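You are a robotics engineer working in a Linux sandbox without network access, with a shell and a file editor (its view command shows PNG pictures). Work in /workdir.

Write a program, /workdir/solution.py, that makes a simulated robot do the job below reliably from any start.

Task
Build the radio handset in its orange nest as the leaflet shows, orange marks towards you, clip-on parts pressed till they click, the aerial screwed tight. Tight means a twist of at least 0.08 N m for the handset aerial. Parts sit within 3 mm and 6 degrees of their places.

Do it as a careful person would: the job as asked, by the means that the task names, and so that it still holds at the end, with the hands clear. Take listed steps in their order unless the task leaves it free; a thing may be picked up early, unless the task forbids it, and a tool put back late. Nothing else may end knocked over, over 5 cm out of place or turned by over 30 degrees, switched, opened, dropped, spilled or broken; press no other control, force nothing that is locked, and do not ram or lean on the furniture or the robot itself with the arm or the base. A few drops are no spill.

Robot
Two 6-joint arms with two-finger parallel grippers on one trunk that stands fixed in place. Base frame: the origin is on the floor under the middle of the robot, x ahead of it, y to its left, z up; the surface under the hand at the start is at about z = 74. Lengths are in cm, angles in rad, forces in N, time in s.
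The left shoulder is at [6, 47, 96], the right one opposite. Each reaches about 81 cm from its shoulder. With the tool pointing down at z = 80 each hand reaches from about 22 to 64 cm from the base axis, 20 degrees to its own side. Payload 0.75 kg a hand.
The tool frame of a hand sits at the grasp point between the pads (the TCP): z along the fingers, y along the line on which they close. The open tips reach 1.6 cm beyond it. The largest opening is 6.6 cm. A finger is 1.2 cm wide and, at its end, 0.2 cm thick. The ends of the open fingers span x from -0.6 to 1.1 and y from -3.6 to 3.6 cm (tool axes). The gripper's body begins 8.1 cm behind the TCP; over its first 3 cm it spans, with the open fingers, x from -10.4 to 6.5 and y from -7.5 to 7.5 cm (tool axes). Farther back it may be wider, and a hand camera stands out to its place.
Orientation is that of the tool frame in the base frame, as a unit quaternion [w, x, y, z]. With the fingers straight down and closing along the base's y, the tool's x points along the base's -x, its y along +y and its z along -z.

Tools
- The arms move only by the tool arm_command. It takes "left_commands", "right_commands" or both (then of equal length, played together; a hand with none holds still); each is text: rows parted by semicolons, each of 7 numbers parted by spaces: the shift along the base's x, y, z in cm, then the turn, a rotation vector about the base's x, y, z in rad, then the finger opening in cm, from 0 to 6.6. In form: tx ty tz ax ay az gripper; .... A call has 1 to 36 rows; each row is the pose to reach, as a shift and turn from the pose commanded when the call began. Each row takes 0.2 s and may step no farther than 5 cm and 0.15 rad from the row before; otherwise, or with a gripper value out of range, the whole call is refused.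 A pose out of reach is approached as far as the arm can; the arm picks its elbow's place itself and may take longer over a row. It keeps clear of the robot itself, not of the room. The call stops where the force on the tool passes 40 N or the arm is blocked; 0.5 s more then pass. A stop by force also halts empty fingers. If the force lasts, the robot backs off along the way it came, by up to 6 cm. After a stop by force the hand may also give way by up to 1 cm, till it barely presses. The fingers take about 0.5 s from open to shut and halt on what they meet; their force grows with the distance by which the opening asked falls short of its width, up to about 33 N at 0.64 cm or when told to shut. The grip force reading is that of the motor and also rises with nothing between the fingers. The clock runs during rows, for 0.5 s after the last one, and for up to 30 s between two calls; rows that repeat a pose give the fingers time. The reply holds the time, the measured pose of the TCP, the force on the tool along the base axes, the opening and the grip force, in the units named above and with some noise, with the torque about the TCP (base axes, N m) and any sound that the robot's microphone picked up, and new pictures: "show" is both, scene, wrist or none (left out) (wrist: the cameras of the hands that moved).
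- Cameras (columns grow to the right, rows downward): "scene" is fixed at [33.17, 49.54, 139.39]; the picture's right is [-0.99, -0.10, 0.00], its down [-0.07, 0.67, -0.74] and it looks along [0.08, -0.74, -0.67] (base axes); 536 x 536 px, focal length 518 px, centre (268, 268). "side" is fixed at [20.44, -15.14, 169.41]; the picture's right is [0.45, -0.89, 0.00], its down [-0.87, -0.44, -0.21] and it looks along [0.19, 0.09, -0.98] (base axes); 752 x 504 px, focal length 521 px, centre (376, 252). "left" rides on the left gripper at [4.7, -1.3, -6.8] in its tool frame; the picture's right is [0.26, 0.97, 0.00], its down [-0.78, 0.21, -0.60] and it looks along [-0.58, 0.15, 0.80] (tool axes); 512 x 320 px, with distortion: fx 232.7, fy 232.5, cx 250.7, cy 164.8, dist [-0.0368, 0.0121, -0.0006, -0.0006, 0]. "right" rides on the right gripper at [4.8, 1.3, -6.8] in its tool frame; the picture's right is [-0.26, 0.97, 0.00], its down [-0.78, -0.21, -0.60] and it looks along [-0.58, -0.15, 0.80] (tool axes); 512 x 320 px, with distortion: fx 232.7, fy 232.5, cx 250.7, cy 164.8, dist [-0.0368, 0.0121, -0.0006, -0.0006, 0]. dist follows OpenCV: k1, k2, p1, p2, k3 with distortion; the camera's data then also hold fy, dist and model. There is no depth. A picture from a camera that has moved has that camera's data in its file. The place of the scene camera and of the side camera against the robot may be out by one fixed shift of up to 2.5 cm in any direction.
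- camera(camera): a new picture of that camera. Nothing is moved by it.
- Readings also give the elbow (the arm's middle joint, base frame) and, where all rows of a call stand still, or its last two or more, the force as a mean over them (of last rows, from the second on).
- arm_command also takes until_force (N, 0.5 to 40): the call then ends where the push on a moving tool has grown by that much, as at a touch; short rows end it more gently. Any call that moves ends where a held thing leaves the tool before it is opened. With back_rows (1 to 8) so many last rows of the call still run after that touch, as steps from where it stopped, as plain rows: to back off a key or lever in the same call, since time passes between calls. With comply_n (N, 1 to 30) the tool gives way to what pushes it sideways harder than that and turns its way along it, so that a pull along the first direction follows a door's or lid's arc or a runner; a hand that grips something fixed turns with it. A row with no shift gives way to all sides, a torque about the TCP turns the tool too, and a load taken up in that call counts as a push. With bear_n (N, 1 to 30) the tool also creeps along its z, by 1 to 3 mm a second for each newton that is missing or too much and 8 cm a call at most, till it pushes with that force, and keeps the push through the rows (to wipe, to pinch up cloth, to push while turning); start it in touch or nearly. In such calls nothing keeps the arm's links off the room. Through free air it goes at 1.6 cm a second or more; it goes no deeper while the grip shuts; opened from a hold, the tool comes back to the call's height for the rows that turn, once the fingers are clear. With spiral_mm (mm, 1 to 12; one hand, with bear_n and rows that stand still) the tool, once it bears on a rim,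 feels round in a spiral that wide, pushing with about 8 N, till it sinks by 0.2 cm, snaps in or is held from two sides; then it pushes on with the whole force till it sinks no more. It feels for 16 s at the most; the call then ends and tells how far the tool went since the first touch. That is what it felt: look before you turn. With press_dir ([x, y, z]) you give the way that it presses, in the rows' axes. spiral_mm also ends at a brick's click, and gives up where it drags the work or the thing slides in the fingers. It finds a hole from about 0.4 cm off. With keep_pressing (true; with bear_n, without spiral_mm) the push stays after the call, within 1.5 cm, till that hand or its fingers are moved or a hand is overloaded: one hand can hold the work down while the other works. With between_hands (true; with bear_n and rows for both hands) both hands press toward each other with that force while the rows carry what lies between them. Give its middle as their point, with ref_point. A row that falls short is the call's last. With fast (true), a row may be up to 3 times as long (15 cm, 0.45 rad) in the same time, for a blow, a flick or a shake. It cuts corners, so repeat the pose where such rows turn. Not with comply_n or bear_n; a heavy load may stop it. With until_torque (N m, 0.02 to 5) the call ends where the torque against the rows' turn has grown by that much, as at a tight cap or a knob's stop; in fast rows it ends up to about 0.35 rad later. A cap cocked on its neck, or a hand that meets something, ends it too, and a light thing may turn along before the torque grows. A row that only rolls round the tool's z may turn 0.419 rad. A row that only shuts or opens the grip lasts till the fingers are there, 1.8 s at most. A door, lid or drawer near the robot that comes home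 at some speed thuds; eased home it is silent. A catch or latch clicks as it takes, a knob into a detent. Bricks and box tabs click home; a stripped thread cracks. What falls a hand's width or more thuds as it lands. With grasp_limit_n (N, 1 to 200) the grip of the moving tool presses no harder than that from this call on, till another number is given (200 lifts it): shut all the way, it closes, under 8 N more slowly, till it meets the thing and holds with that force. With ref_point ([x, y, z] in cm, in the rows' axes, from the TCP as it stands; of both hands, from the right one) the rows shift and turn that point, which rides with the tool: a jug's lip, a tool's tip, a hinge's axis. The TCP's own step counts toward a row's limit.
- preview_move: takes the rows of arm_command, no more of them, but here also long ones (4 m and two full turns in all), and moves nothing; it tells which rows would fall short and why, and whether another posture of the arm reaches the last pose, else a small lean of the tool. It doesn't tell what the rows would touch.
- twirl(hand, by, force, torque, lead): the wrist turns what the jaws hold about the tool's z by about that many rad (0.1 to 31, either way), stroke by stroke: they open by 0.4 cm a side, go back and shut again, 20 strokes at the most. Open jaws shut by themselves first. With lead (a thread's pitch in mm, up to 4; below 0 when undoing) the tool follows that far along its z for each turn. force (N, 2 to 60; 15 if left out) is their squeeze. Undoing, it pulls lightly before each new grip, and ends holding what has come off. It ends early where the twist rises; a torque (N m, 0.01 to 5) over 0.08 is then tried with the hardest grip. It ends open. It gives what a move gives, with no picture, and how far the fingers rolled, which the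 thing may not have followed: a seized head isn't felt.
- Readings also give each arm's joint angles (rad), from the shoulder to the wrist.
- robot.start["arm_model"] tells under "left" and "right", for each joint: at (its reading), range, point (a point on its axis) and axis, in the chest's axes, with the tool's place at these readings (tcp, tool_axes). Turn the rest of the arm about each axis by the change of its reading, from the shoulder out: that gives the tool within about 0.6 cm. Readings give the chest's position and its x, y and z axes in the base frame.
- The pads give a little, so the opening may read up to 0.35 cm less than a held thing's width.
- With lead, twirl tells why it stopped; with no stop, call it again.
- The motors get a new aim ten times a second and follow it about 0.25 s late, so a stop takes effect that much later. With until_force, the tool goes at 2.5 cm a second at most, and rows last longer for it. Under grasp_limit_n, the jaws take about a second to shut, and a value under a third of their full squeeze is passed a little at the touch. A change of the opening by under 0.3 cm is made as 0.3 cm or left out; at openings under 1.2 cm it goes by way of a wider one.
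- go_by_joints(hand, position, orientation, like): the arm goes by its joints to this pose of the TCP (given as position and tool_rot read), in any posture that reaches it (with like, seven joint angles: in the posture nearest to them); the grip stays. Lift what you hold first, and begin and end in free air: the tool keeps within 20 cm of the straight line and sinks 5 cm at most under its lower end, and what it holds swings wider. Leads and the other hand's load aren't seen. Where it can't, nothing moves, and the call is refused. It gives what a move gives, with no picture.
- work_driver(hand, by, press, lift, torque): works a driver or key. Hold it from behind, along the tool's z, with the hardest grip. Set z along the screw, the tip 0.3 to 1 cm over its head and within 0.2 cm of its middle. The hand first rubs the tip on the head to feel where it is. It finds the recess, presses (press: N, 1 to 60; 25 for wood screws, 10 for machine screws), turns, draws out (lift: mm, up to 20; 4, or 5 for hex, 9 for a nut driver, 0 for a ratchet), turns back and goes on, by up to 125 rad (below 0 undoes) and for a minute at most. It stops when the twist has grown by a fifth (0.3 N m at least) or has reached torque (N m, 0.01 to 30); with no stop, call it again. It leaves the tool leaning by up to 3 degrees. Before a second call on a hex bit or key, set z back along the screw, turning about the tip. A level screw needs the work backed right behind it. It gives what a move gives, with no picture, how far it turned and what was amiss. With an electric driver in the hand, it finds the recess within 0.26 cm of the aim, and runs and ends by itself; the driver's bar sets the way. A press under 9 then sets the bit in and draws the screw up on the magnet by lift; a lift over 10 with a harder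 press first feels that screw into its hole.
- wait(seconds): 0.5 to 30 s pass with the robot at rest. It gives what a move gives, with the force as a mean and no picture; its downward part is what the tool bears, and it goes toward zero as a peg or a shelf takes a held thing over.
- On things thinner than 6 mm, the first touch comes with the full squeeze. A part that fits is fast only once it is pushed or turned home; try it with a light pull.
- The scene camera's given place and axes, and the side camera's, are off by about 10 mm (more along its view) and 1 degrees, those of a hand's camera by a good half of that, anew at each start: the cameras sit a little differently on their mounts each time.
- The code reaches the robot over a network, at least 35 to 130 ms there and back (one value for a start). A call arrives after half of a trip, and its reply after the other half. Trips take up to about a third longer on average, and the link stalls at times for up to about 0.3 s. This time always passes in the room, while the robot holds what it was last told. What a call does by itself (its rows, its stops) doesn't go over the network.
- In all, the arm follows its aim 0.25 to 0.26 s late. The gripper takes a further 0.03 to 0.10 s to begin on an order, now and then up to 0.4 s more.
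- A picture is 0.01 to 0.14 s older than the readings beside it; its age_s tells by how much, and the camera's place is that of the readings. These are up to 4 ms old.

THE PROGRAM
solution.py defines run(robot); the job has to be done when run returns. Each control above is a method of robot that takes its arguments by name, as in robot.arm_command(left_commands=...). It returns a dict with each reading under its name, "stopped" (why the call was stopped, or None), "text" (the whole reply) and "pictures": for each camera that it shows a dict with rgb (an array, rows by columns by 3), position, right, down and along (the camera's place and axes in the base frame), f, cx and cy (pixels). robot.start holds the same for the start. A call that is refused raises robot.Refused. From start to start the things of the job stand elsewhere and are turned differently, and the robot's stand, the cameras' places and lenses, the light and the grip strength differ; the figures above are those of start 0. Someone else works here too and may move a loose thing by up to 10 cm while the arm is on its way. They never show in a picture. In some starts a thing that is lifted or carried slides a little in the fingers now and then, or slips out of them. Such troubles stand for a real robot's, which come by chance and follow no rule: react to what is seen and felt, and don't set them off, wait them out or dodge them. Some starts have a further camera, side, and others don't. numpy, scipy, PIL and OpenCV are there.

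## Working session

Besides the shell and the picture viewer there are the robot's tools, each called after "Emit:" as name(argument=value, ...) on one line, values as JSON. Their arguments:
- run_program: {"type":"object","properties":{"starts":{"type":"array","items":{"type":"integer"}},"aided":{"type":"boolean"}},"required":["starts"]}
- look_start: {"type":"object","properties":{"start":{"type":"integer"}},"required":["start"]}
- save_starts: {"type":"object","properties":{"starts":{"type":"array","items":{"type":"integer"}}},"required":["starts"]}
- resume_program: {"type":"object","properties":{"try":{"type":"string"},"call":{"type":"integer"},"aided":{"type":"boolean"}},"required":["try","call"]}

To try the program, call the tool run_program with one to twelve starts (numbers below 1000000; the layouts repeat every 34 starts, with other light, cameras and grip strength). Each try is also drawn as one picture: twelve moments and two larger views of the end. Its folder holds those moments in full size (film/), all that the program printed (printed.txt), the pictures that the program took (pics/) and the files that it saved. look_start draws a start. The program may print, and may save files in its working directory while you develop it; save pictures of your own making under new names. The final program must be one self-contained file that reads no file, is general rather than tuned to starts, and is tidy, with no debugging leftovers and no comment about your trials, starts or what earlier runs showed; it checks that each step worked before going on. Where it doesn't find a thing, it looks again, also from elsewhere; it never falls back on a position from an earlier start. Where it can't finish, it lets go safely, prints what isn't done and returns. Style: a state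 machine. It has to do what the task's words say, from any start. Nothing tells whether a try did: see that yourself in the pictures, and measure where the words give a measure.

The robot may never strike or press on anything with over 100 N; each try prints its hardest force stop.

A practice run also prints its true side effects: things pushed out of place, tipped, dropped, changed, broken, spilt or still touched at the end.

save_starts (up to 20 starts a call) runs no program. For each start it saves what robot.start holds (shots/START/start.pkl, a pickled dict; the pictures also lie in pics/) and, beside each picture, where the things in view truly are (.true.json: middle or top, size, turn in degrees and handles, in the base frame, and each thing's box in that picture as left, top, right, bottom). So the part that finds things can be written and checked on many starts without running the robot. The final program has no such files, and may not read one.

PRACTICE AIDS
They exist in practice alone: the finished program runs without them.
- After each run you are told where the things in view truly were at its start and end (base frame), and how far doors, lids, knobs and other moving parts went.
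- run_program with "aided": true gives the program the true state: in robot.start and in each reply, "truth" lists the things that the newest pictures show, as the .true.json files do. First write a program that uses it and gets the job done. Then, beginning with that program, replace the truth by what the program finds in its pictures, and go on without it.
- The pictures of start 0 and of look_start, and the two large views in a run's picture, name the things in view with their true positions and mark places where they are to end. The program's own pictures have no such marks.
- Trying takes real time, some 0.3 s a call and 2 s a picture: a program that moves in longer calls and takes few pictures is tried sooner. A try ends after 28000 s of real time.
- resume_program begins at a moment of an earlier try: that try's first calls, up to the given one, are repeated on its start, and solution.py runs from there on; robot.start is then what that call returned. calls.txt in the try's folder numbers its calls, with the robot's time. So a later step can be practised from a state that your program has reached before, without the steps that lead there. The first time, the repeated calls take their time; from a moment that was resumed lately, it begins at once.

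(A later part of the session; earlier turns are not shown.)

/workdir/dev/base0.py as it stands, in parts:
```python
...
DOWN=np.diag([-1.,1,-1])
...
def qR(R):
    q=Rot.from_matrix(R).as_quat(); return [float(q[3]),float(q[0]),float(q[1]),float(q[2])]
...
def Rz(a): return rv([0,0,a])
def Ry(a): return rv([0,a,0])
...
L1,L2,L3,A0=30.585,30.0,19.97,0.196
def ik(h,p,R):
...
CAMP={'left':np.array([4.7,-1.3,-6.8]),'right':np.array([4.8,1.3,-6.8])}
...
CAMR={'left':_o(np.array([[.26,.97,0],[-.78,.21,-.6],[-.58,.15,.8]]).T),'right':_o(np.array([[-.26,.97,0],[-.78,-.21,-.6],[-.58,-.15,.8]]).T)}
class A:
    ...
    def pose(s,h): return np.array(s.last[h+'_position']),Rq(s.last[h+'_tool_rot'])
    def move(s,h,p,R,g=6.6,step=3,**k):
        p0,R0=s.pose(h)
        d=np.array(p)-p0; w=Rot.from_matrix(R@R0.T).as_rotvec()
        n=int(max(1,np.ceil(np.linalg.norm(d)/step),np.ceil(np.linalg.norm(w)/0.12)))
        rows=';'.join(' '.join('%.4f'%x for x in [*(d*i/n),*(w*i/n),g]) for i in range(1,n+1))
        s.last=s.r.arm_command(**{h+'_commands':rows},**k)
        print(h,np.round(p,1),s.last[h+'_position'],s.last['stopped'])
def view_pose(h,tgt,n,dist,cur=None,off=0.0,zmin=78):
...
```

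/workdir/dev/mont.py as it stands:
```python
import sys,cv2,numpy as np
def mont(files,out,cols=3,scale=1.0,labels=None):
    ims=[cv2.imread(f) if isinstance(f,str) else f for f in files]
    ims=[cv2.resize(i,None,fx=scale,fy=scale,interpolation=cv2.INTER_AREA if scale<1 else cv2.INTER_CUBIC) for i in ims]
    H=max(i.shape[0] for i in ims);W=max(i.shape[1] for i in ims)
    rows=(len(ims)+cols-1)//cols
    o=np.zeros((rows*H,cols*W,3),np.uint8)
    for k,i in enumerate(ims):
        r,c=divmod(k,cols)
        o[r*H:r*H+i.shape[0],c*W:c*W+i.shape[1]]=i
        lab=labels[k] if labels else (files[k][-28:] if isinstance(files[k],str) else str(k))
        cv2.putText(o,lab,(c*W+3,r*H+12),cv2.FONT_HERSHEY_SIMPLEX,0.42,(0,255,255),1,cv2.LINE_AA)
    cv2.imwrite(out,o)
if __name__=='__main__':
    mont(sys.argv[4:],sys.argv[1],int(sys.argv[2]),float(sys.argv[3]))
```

View /workdir/tmp/m.png

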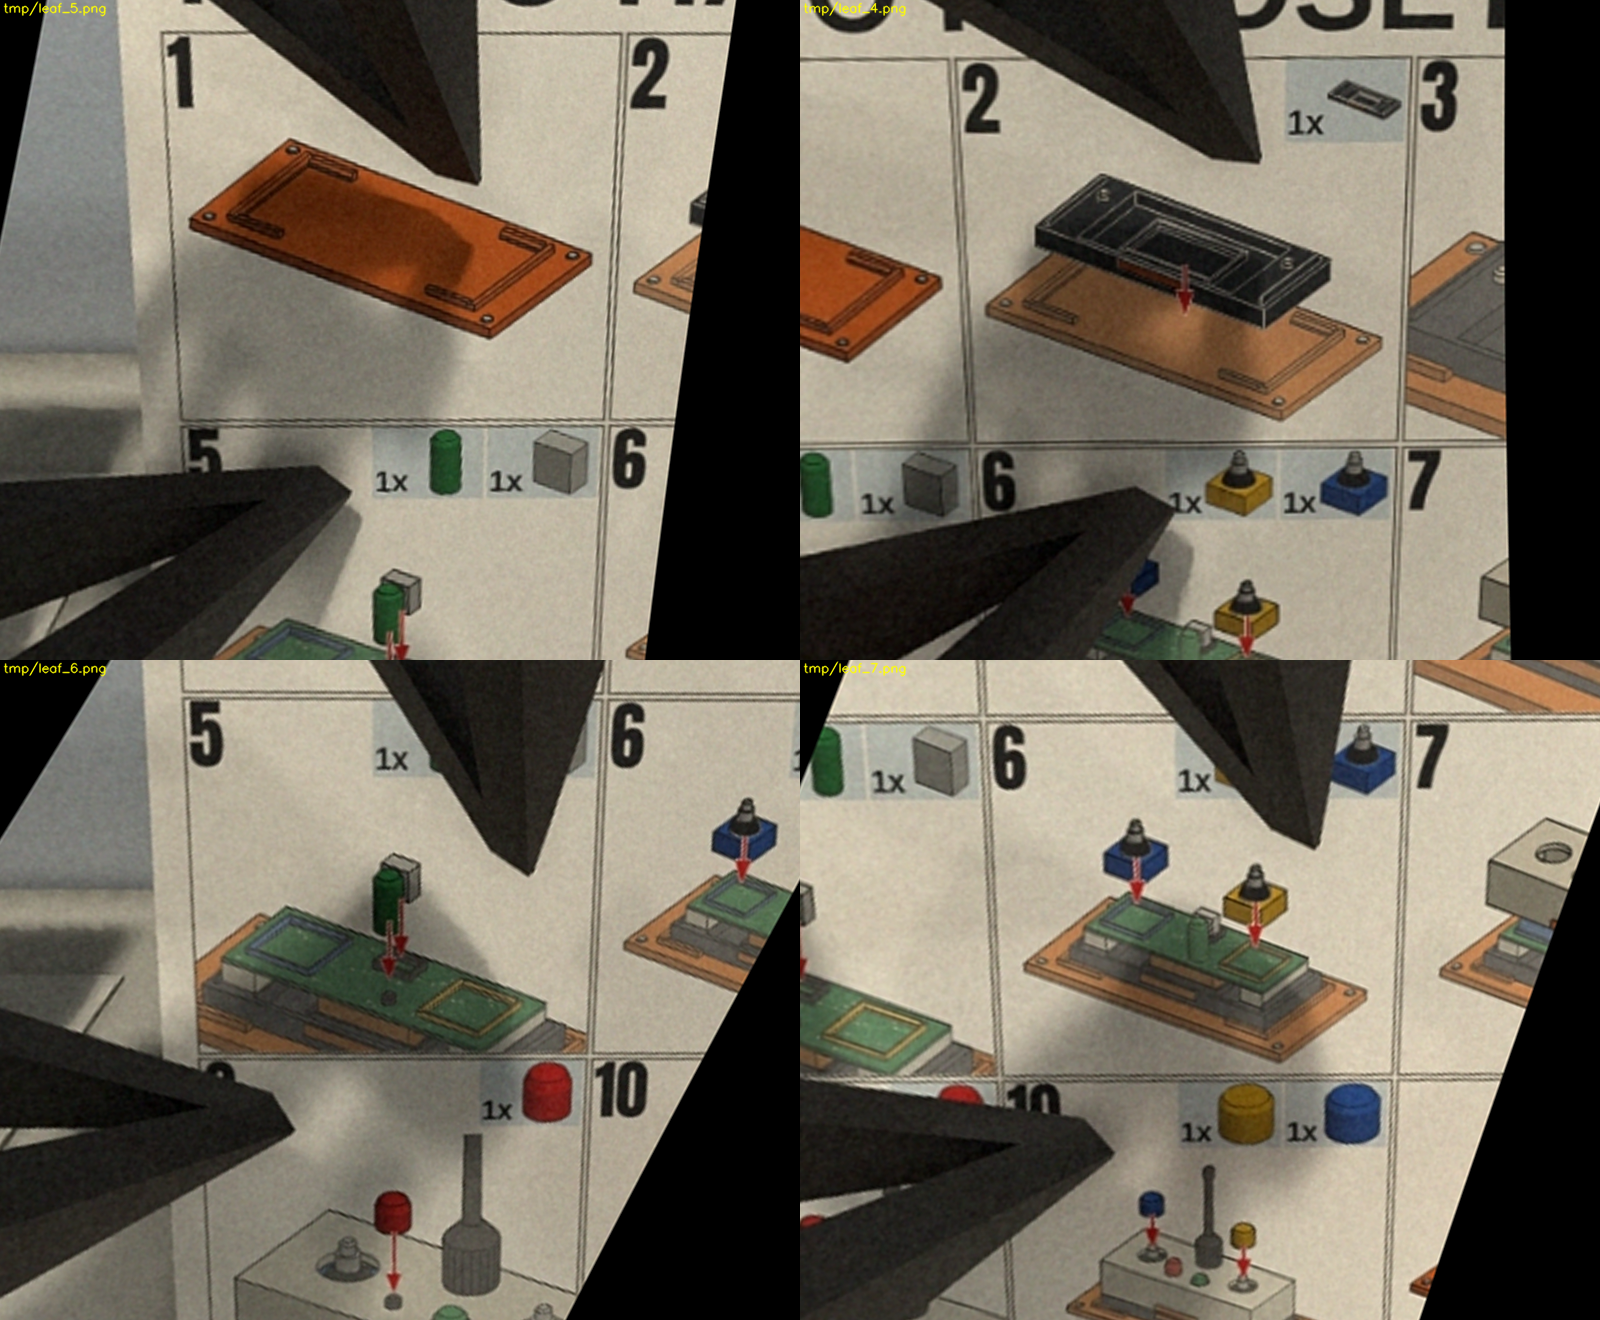

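View /workdir/tmp/m2.png

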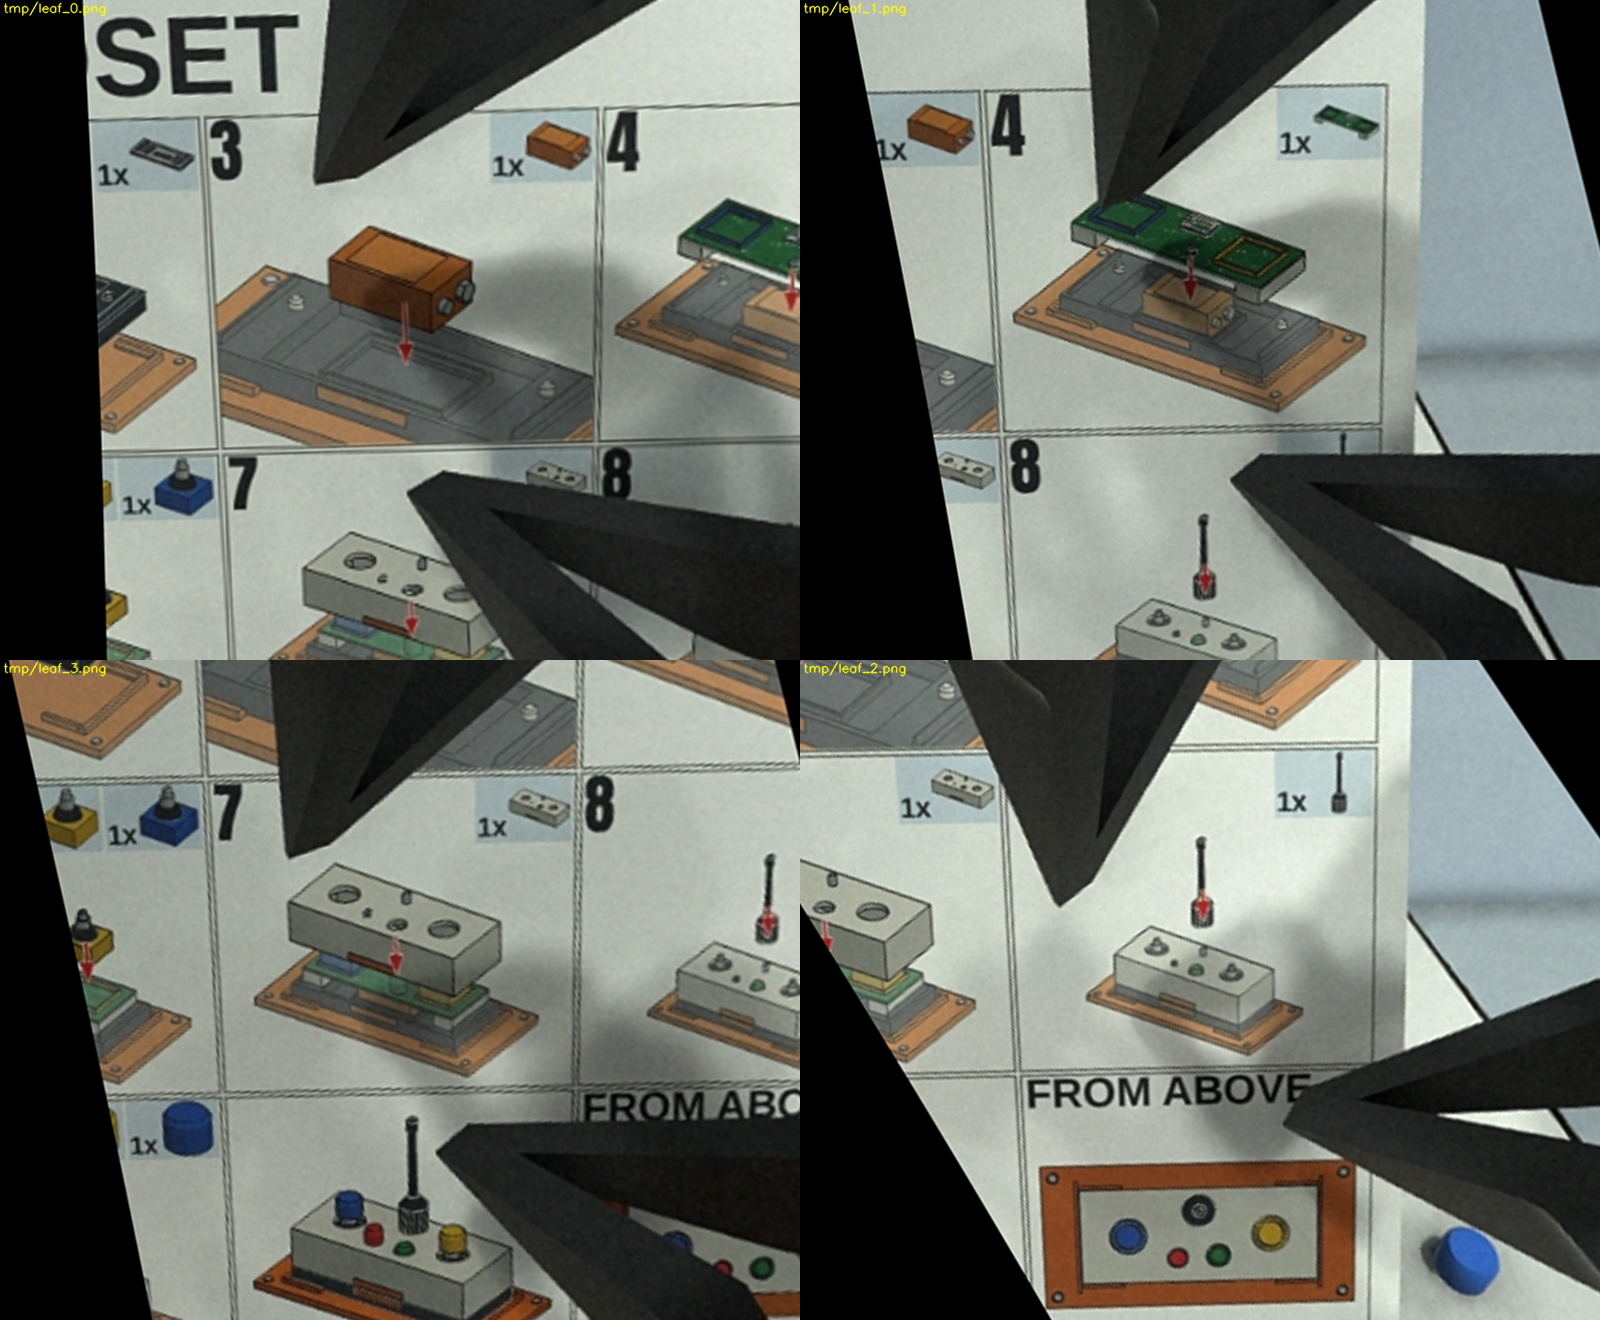

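```bash
cd /workdir
cat > solution.py <<'E'
import sys,time,pickle; sys.path.insert(0,'/workdir/dev')
from base0 import *
def run(robot):
    a=A(robot); t0=time.time()
    T={t['name']:t for t in robot.start['truth']}
    print(T.keys())
    log=[]
    def shot(h,name):
        r=robot.camera(camera=h); log.append((name,h,r['pictures'][h],{k:v for k,v in a.last.items() if k not in('pictures','truth')},r.get('truth')))
    tg={n:np.array(t['centre']) for n,t in T.items()}
    tg['nest']=np.array([38.5,-5,74.3])
    for h,names in (('right',['nest','handset case','nine-volt battery','blue stick unit','yellow stick unit','red lamp lens','yellow thumb cap','radio crystal']),('left',['green power button','circuit board','handset cover'])):
        o='left' if h=='right' else 'right'
        a.last=robot.go_by_joints(hand=o,position=[25,35 if o=='left' else -35,105],orientation=qR(DOWN))
        for nm in names:
            big=nm in('nest','handset case','circuit board','handset cover')
            for yaw,tilt in ((0,0),(1.4,0.0),(-1.4,0.0),(2.8,0),(0,0.6),(1.4,0.6),(-1.4,0.6)):
                if not big and tilt>0 and yaw!=0: continue
                R=Rz(yaw)@Ry(tilt)@DOWN
                d=CAMR[h]@np.array([0,-0.3,1]); d/=np.linalg.norm(d)
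                dist=(15 if big else 11.0)
                for k in range(30):
                    p=tg[nm]-R@(CAMP[h]+d*dist)
                    pts=p+np.array([[x_,y_,-8.1] for x_ in(-10.4,6.5) for y_ in(-7.5,7.5)]+[[0,3.6,1.6],[0,-3.6,1.6]])@R.T
                    if pts[:,2].min()>(79.5 if h=='left' and nm!='green power button' or nm=='radio crystal' else 77.2): break
                    dist+=0.3
                q,dd=ik(h,p,R)
                if q is None or dd>59.5 or abs(q[6])>3 or (pts[:,0].max()>60): continue
                if np.hypot(*(pts[:,:2]-tg['handset aerial'][:2]).T).min()<6: continue
                cur,_=a.pose(h)
                a.move(h,cur+[0,0,5],a.pose(h)[1])
                try: a.last=robot.go_by_joints(hand=h,position=(p+[0,0,6]).tolist(),orientation=qR(R),like=q.tolist())
                except robot.Refused as e: print(e); continue
                a.move(h,p+[0,0,0.3],R)
                shot(h,nm)
        a.move(h,a.pose(h)[0]+[0,0,8],a.pose(h)[1])
    pickle.dump(log,open('log.pkl','wb'))
    print(time.time()-t0,len(log))
E
sed -i 's/        print(h,np.round(p,1),s.last/        if s.last["stopped"]: print(h,np.round(p,1),s.last/' dev/base0.py
```

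```text
(no output)
```

Emit:
run_program(starts=[21], aided=true)

```text
start 21: the program ran to its end; ended at 191 s after 160 calls; force stops 0; side effects: none; picture: runs/006_start21/film.png
truly, at the start (base frame, cm): handset case middle [28.1, -2.7, 74.8], turned 28.0 degrees; nine-volt battery middle [47.3, -23.2, 74.8], turned 122.0 degrees; circuit board middle [46.3, 24.1, 74.8], turned 34.0 degrees; radio crystal middle [48.6, 0.2, 74.4], turned 150.0 degrees; green power button middle [36.4, 18.4, 74.6], turned -3.0 degrees; blue stick unit middle [50.3, -14.1, 75.3], turned -8.0 degrees; yellow stick unit middle [37.5, -31.6, 75.3], turned -149.0 degrees; handset cover middle [48.2, 11.7, 76.0], turned -177.0 degrees; handset aerial middle [54.0, -22.7, 78.5], turned -89.0 degrees; red lamp lens middle [36.1, -20.0, 74.7], turned 121.0 degrees; blue thumb cap middle [62.5, -24.5, 74.7], turned 137.0 degrees; yellow thumb cap middle [29.6, -20.1, 74.7], turned 112.0 degrees; handset leaflet middle [69.1, -0.1, 87.3], turned -90.0 degrees; new white gear middle [35.2, 35.5, 75.1], turned -90.0 degrees
truly, at the end (base frame, cm): handset case middle [28.1, -2.7, 74.8], turned 28.0 degrees; nine-volt battery middle [47.3, -23.2, 74.8], turned 122.0 degrees; circuit board middle [46.3, 24.1, 74.8], turned 34.0 degrees; radio crystal middle [48.6, 0.2, 74.4], turned 150.0 degrees; green power button middle [36.4, 18.4, 74.6], turned -3.0 degrees; blue stick unit middle [50.3, -14.1, 75.3], turned -8.0 degrees; yellow stick unit middle [37.5, -31.6, 75.3], turned -149.0 degrees; handset cover middle [48.2, 11.7, 76.0], turned -177.0 degrees; handset aerial middle [54.0, -22.7, 78.5], turned -89.0 degrees; red lamp lens middle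 [36.1, -20.0, 74.7], turned 121.0 degrees; blue thumb cap middle [62.5, -24.5, 74.7], turned 137.0 degrees; yellow thumb cap middle [29.6, -20.1, 74.7], turned 112.0 degrees; handset leaflet middle [69.1, -0.1, 87.3], turned -90.0 degrees; new white gear middle [35.2, 35.5, 75.1], turned -90.0 degrees; green gear middle [42.2, 45.9, 76.2], turned -90.0 degrees; orange gear middle [42.2, 49.2, 75.9], turned -90.0 degrees
dict_keys(['handset case', 'nine-volt battery', 'circuit board', 'radio crystal', 'green power button', 'blue stick unit', 'yellow stick unit', 'handset cover', 'handset aerial', 'red lamp lens', 'blue thumb cap', 'yellow thumb cap', 'handset leaflet', 'new white gear'])
242.10922813415527 39
```

```bash
cd /workdir; cat > dev/show.py <<'E'
import sys,pickle,cv2,numpy as np
sys.path.insert(0,'/workdir/dev')
from mont import mont
def bright(rgb,g=0.7):
    x=rgb.astype('f4')/255; x=np.clip(x/np.percentile(x,99),0,1)**g
    return (x[...,::-1]*255).astype('u1')
E
python3 - <<'E'
import sys; sys.path.insert(0,'dev')
from show import *
L=pickle.load(open('runs/006_start21/log.pkl','rb'))
print([(i,l[0]) for i,l in enumerate(L)])
sel=[i for i,l in enumerate(L) if l[0] in('nest','handset case')]
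mont([bright(L[i][2]['rgb'],0.55) for i in sel],'tmp/m.png',3,1.1,[str(i) for i in sel])
E
```

```text
[(0, 'nest'), (1, 'nest'), (2, 'nest'), (3, 'nest'), (4, 'handset case'), (5, 'handset case'), (6, 'handset case'), (7, 'handset case'), (8, 'handset case'), (9, 'handset case'), (10, 'nine-volt battery'), (11, 'yellow stick unit'), (12, 'yellow stick unit'), (13, 'yellow stick unit'), (14, 'red lamp lens'), (15, 'red lamp lens'), (16, 'red lamp lens'), (17, 'red lamp lens'), (18, 'yellow thumb cap'), (19, 'yellow thumb cap'), (20, 'yellow thumb cap'), (21, 'yellow thumb cap'), (22, 'yellow thumb cap'), (23, 'green power button'), (24, 'green power button'), (25, 'green power button'), (26, 'green power button'), (27, 'green power button'), (28, 'circuit board'), (29, 'circuit board'), (30, 'circuit board'), (31, 'circuit board'), (32, 'circuit board'), (33, 'circuit board'), (34, 'handset cover'), (35, 'handset cover'), (36, 'handset cover'), (37, 'handset cover'), (38, 'handset cover')]
```

View /workdir/tmp/m.png

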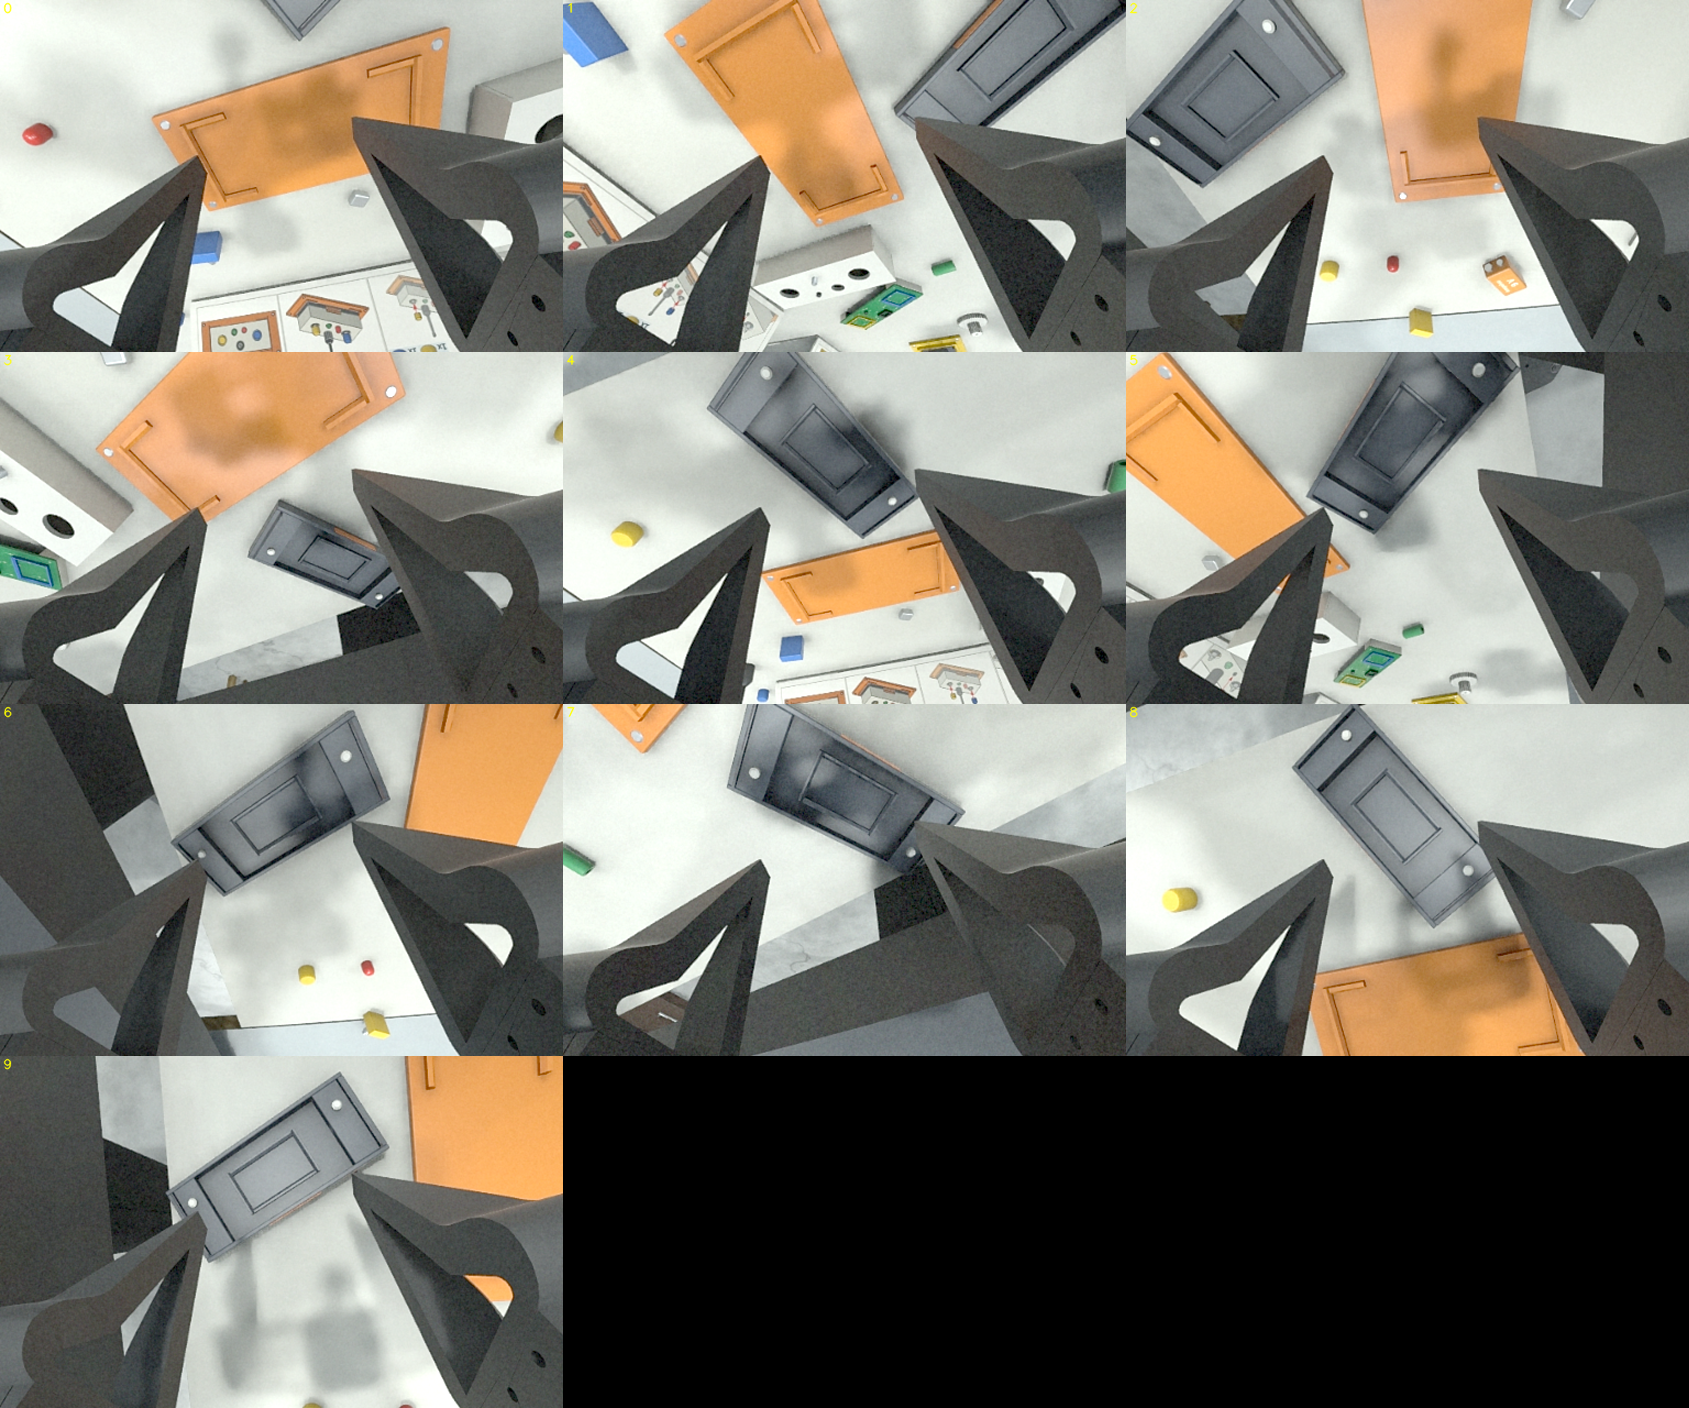

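```bash
cd /workdir; python3 - <<'E'
import sys; sys.path.insert(0,'dev')
from show import *
L=pickle.load(open('runs/006_start21/log.pkl','rb'))
sel=list(range(10,28))
mont([bright(L[i][2]['rgb'],0.8)[25:165,170:330] for i in sel],'tmp/m.png',6,1.8,[str(i) for i in sel])
sel=[28,29,30,31,32,33,34,35,36,37,38]
mont([bright(L[i][2]['rgb'],0.8)[:230,50:450] for i in sel],'tmp/m2.png',3,1.4,[str(i) for i in sel])
E
```

```text
(no output)
```

View /workdir/tmp/m.png

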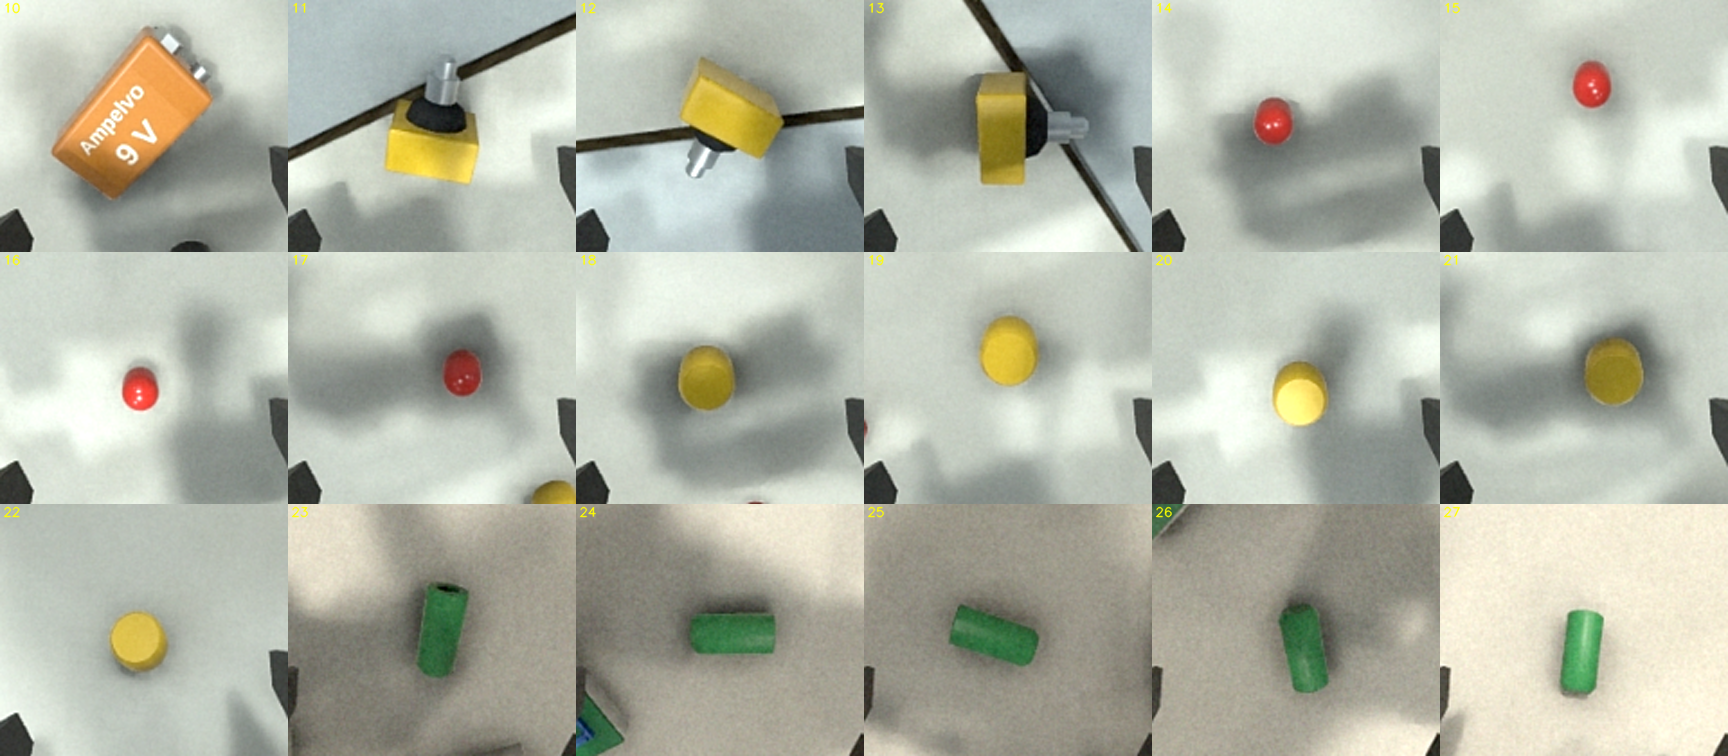

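View /workdir/tmp/m2.png

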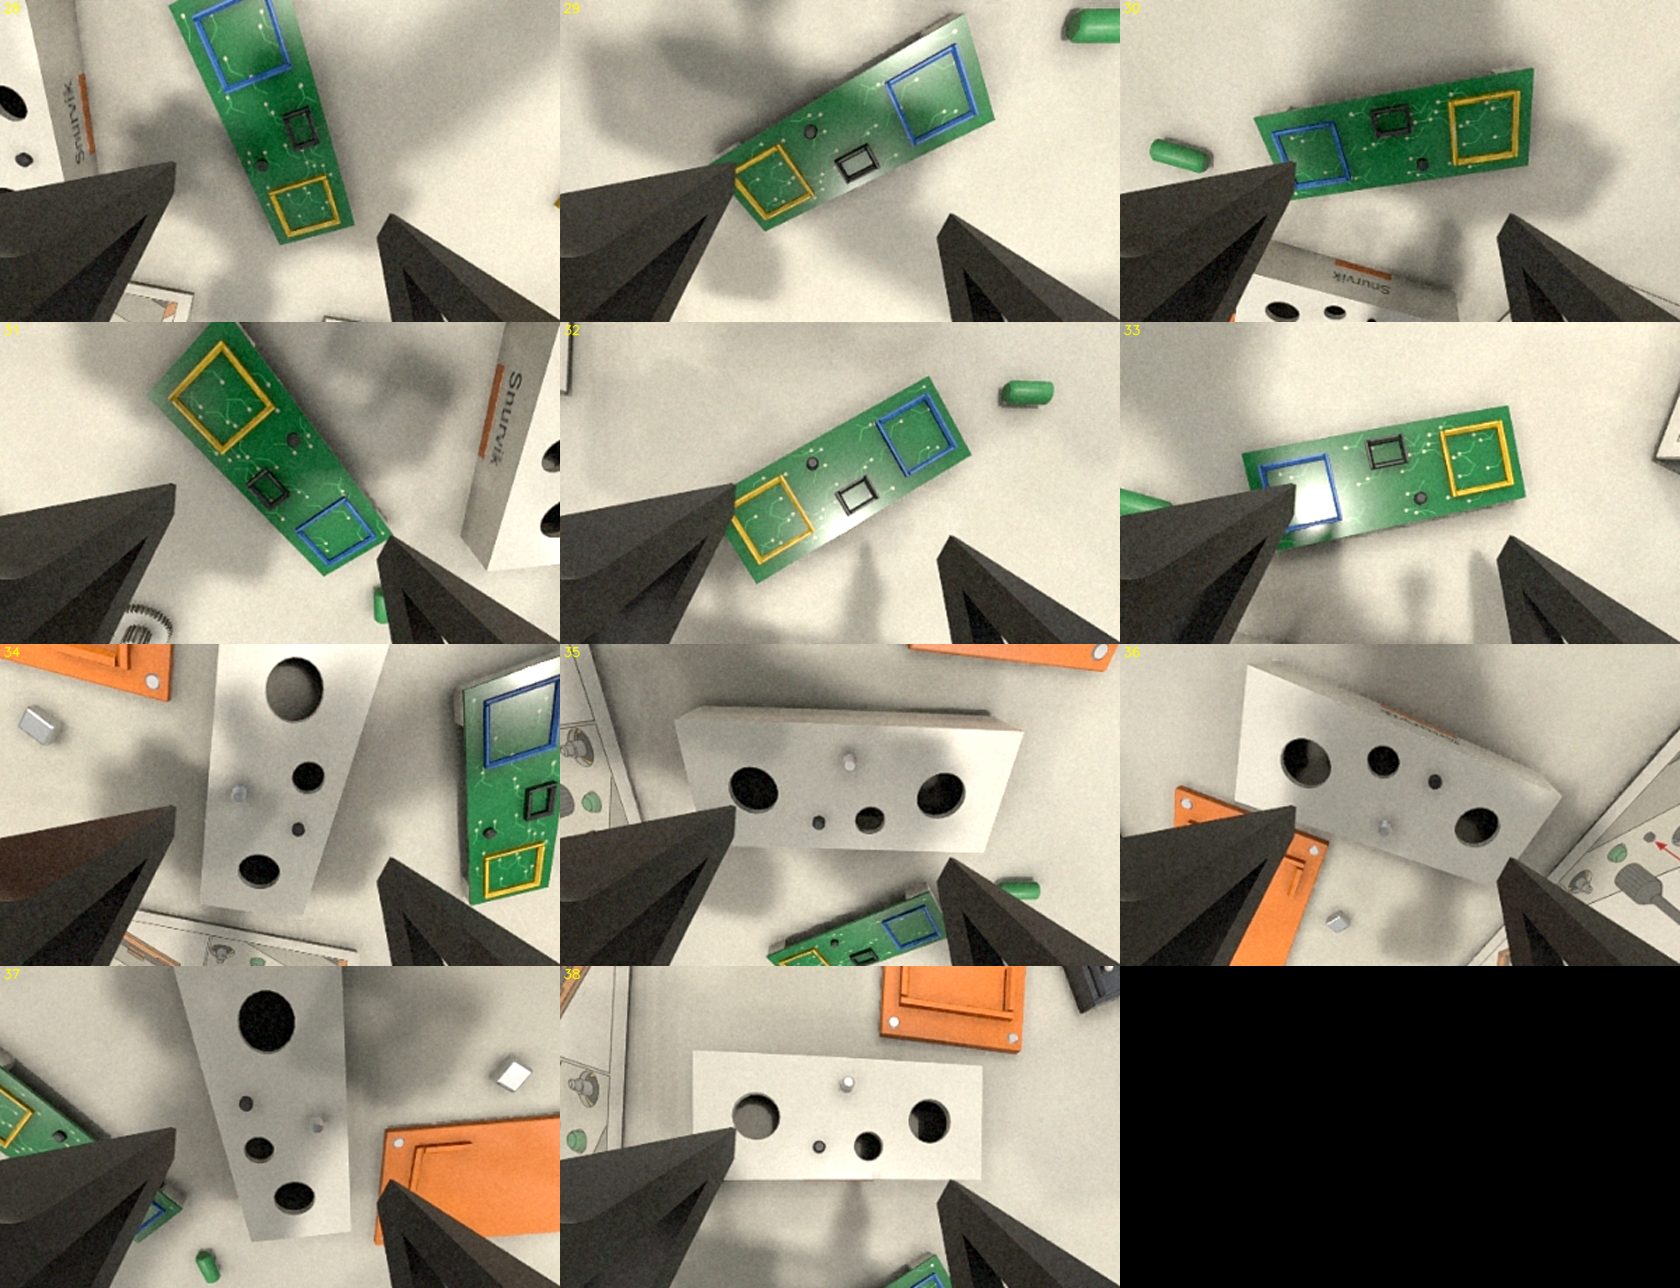

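```bash
cd /workdir; mkdir -p src; cat > dev/eng0.py <<'E'
"""measuring engine for model building"""
import numpy as np,cv2
from scipy.spatial.transform import Rotation as Rot
def rv(v): return Rot.from_rotvec(v).as_matrix()
def pose(R=np.eye(3),p=(0,0,0)):
    T=np.eye(4);T[:3,:3]=R;T[:3,3]=p;return T
def inv(T): return pose(T[:3,:3].T,-T[:3,:3].T@T[:3,3])
def ap(T,P): return np.asarray(P)@T[:3,:3].T+T[:3,3]
def orth(M):
    U,_,V=np.linalg.svd(M);return U@V
def camT(p): return pose(orth(np.array([p['right'],p['down'],p['along']],float).T),p['position'])
def proj(p,Q):
    x=Q[...,0]/Q[...,2];y=Q[...,1]/Q[...,2];d=p.get('dist',np.zeros(5));r2=np.minimum(x*x+y*y,4);k=1+r2*(d[0]+r2*d[1])
    return np.stack([(x*k+2*d[2]*x*y+d[3]*(r2+2*x*x))*p['f']+p['cx'],(y*k+d[2]*(r2+2*y*y)+2*d[3]*x*y)*p.get('fy',p['f'])+p['cy']],-1)
def ray(p,uv):
    K=np.array([[p['f'],0,p['cx']],[0,p.get('fy',p['f']),p['cy']],[0,0,1.]])
    n=cv2.undistortPoints(np.asarray(uv,float).reshape(-1,1,2),K,np.array(p.get('dist',np.zeros(5)),float)).reshape(-1,2)
    return np.c_[n,np.ones(len(n))]
def ortho(p,Tco,z,ext,S,rgb=None):
    u,v=np.meshgrid(np.arange(-ext[0],ext[0],1/S),np.arange(ext[1],-ext[1],-1/S))
    uv=proj(p,ap(Tco,np.stack([u,v,np.full_like(u,z)],-1))).astype('f4')
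    return cv2.remap(p['rgb'] if rgb is None else rgb,uv[...,0],uv[...,1],cv2.INTER_CUBIC)
E
python3 - <<'E'
import sys; sys.path.insert(0,'dev')
from show import *
from eng0 import *
L=pickle.load(open('runs/006_start21/log.pkl','rb'))
def z(i,x0,y0,x1,y1,s,g=0.6):
    im=bright(L[i][2]['rgb'],g)[y0:y1,x0:x1]
    return cv2.resize(im,None,fx=s,fy=s,interpolation=cv2.INTER_CUBIC)
mont([z(0,270,10,420,130,5.4,1.0),z(1,85,0,235,120,5.4,1.0),z(8,140,0,290,120,5.4),z(9,110,10,260,130,5.4)],'tmp/m.png',2,1)
E
```

```text
(no output)
```

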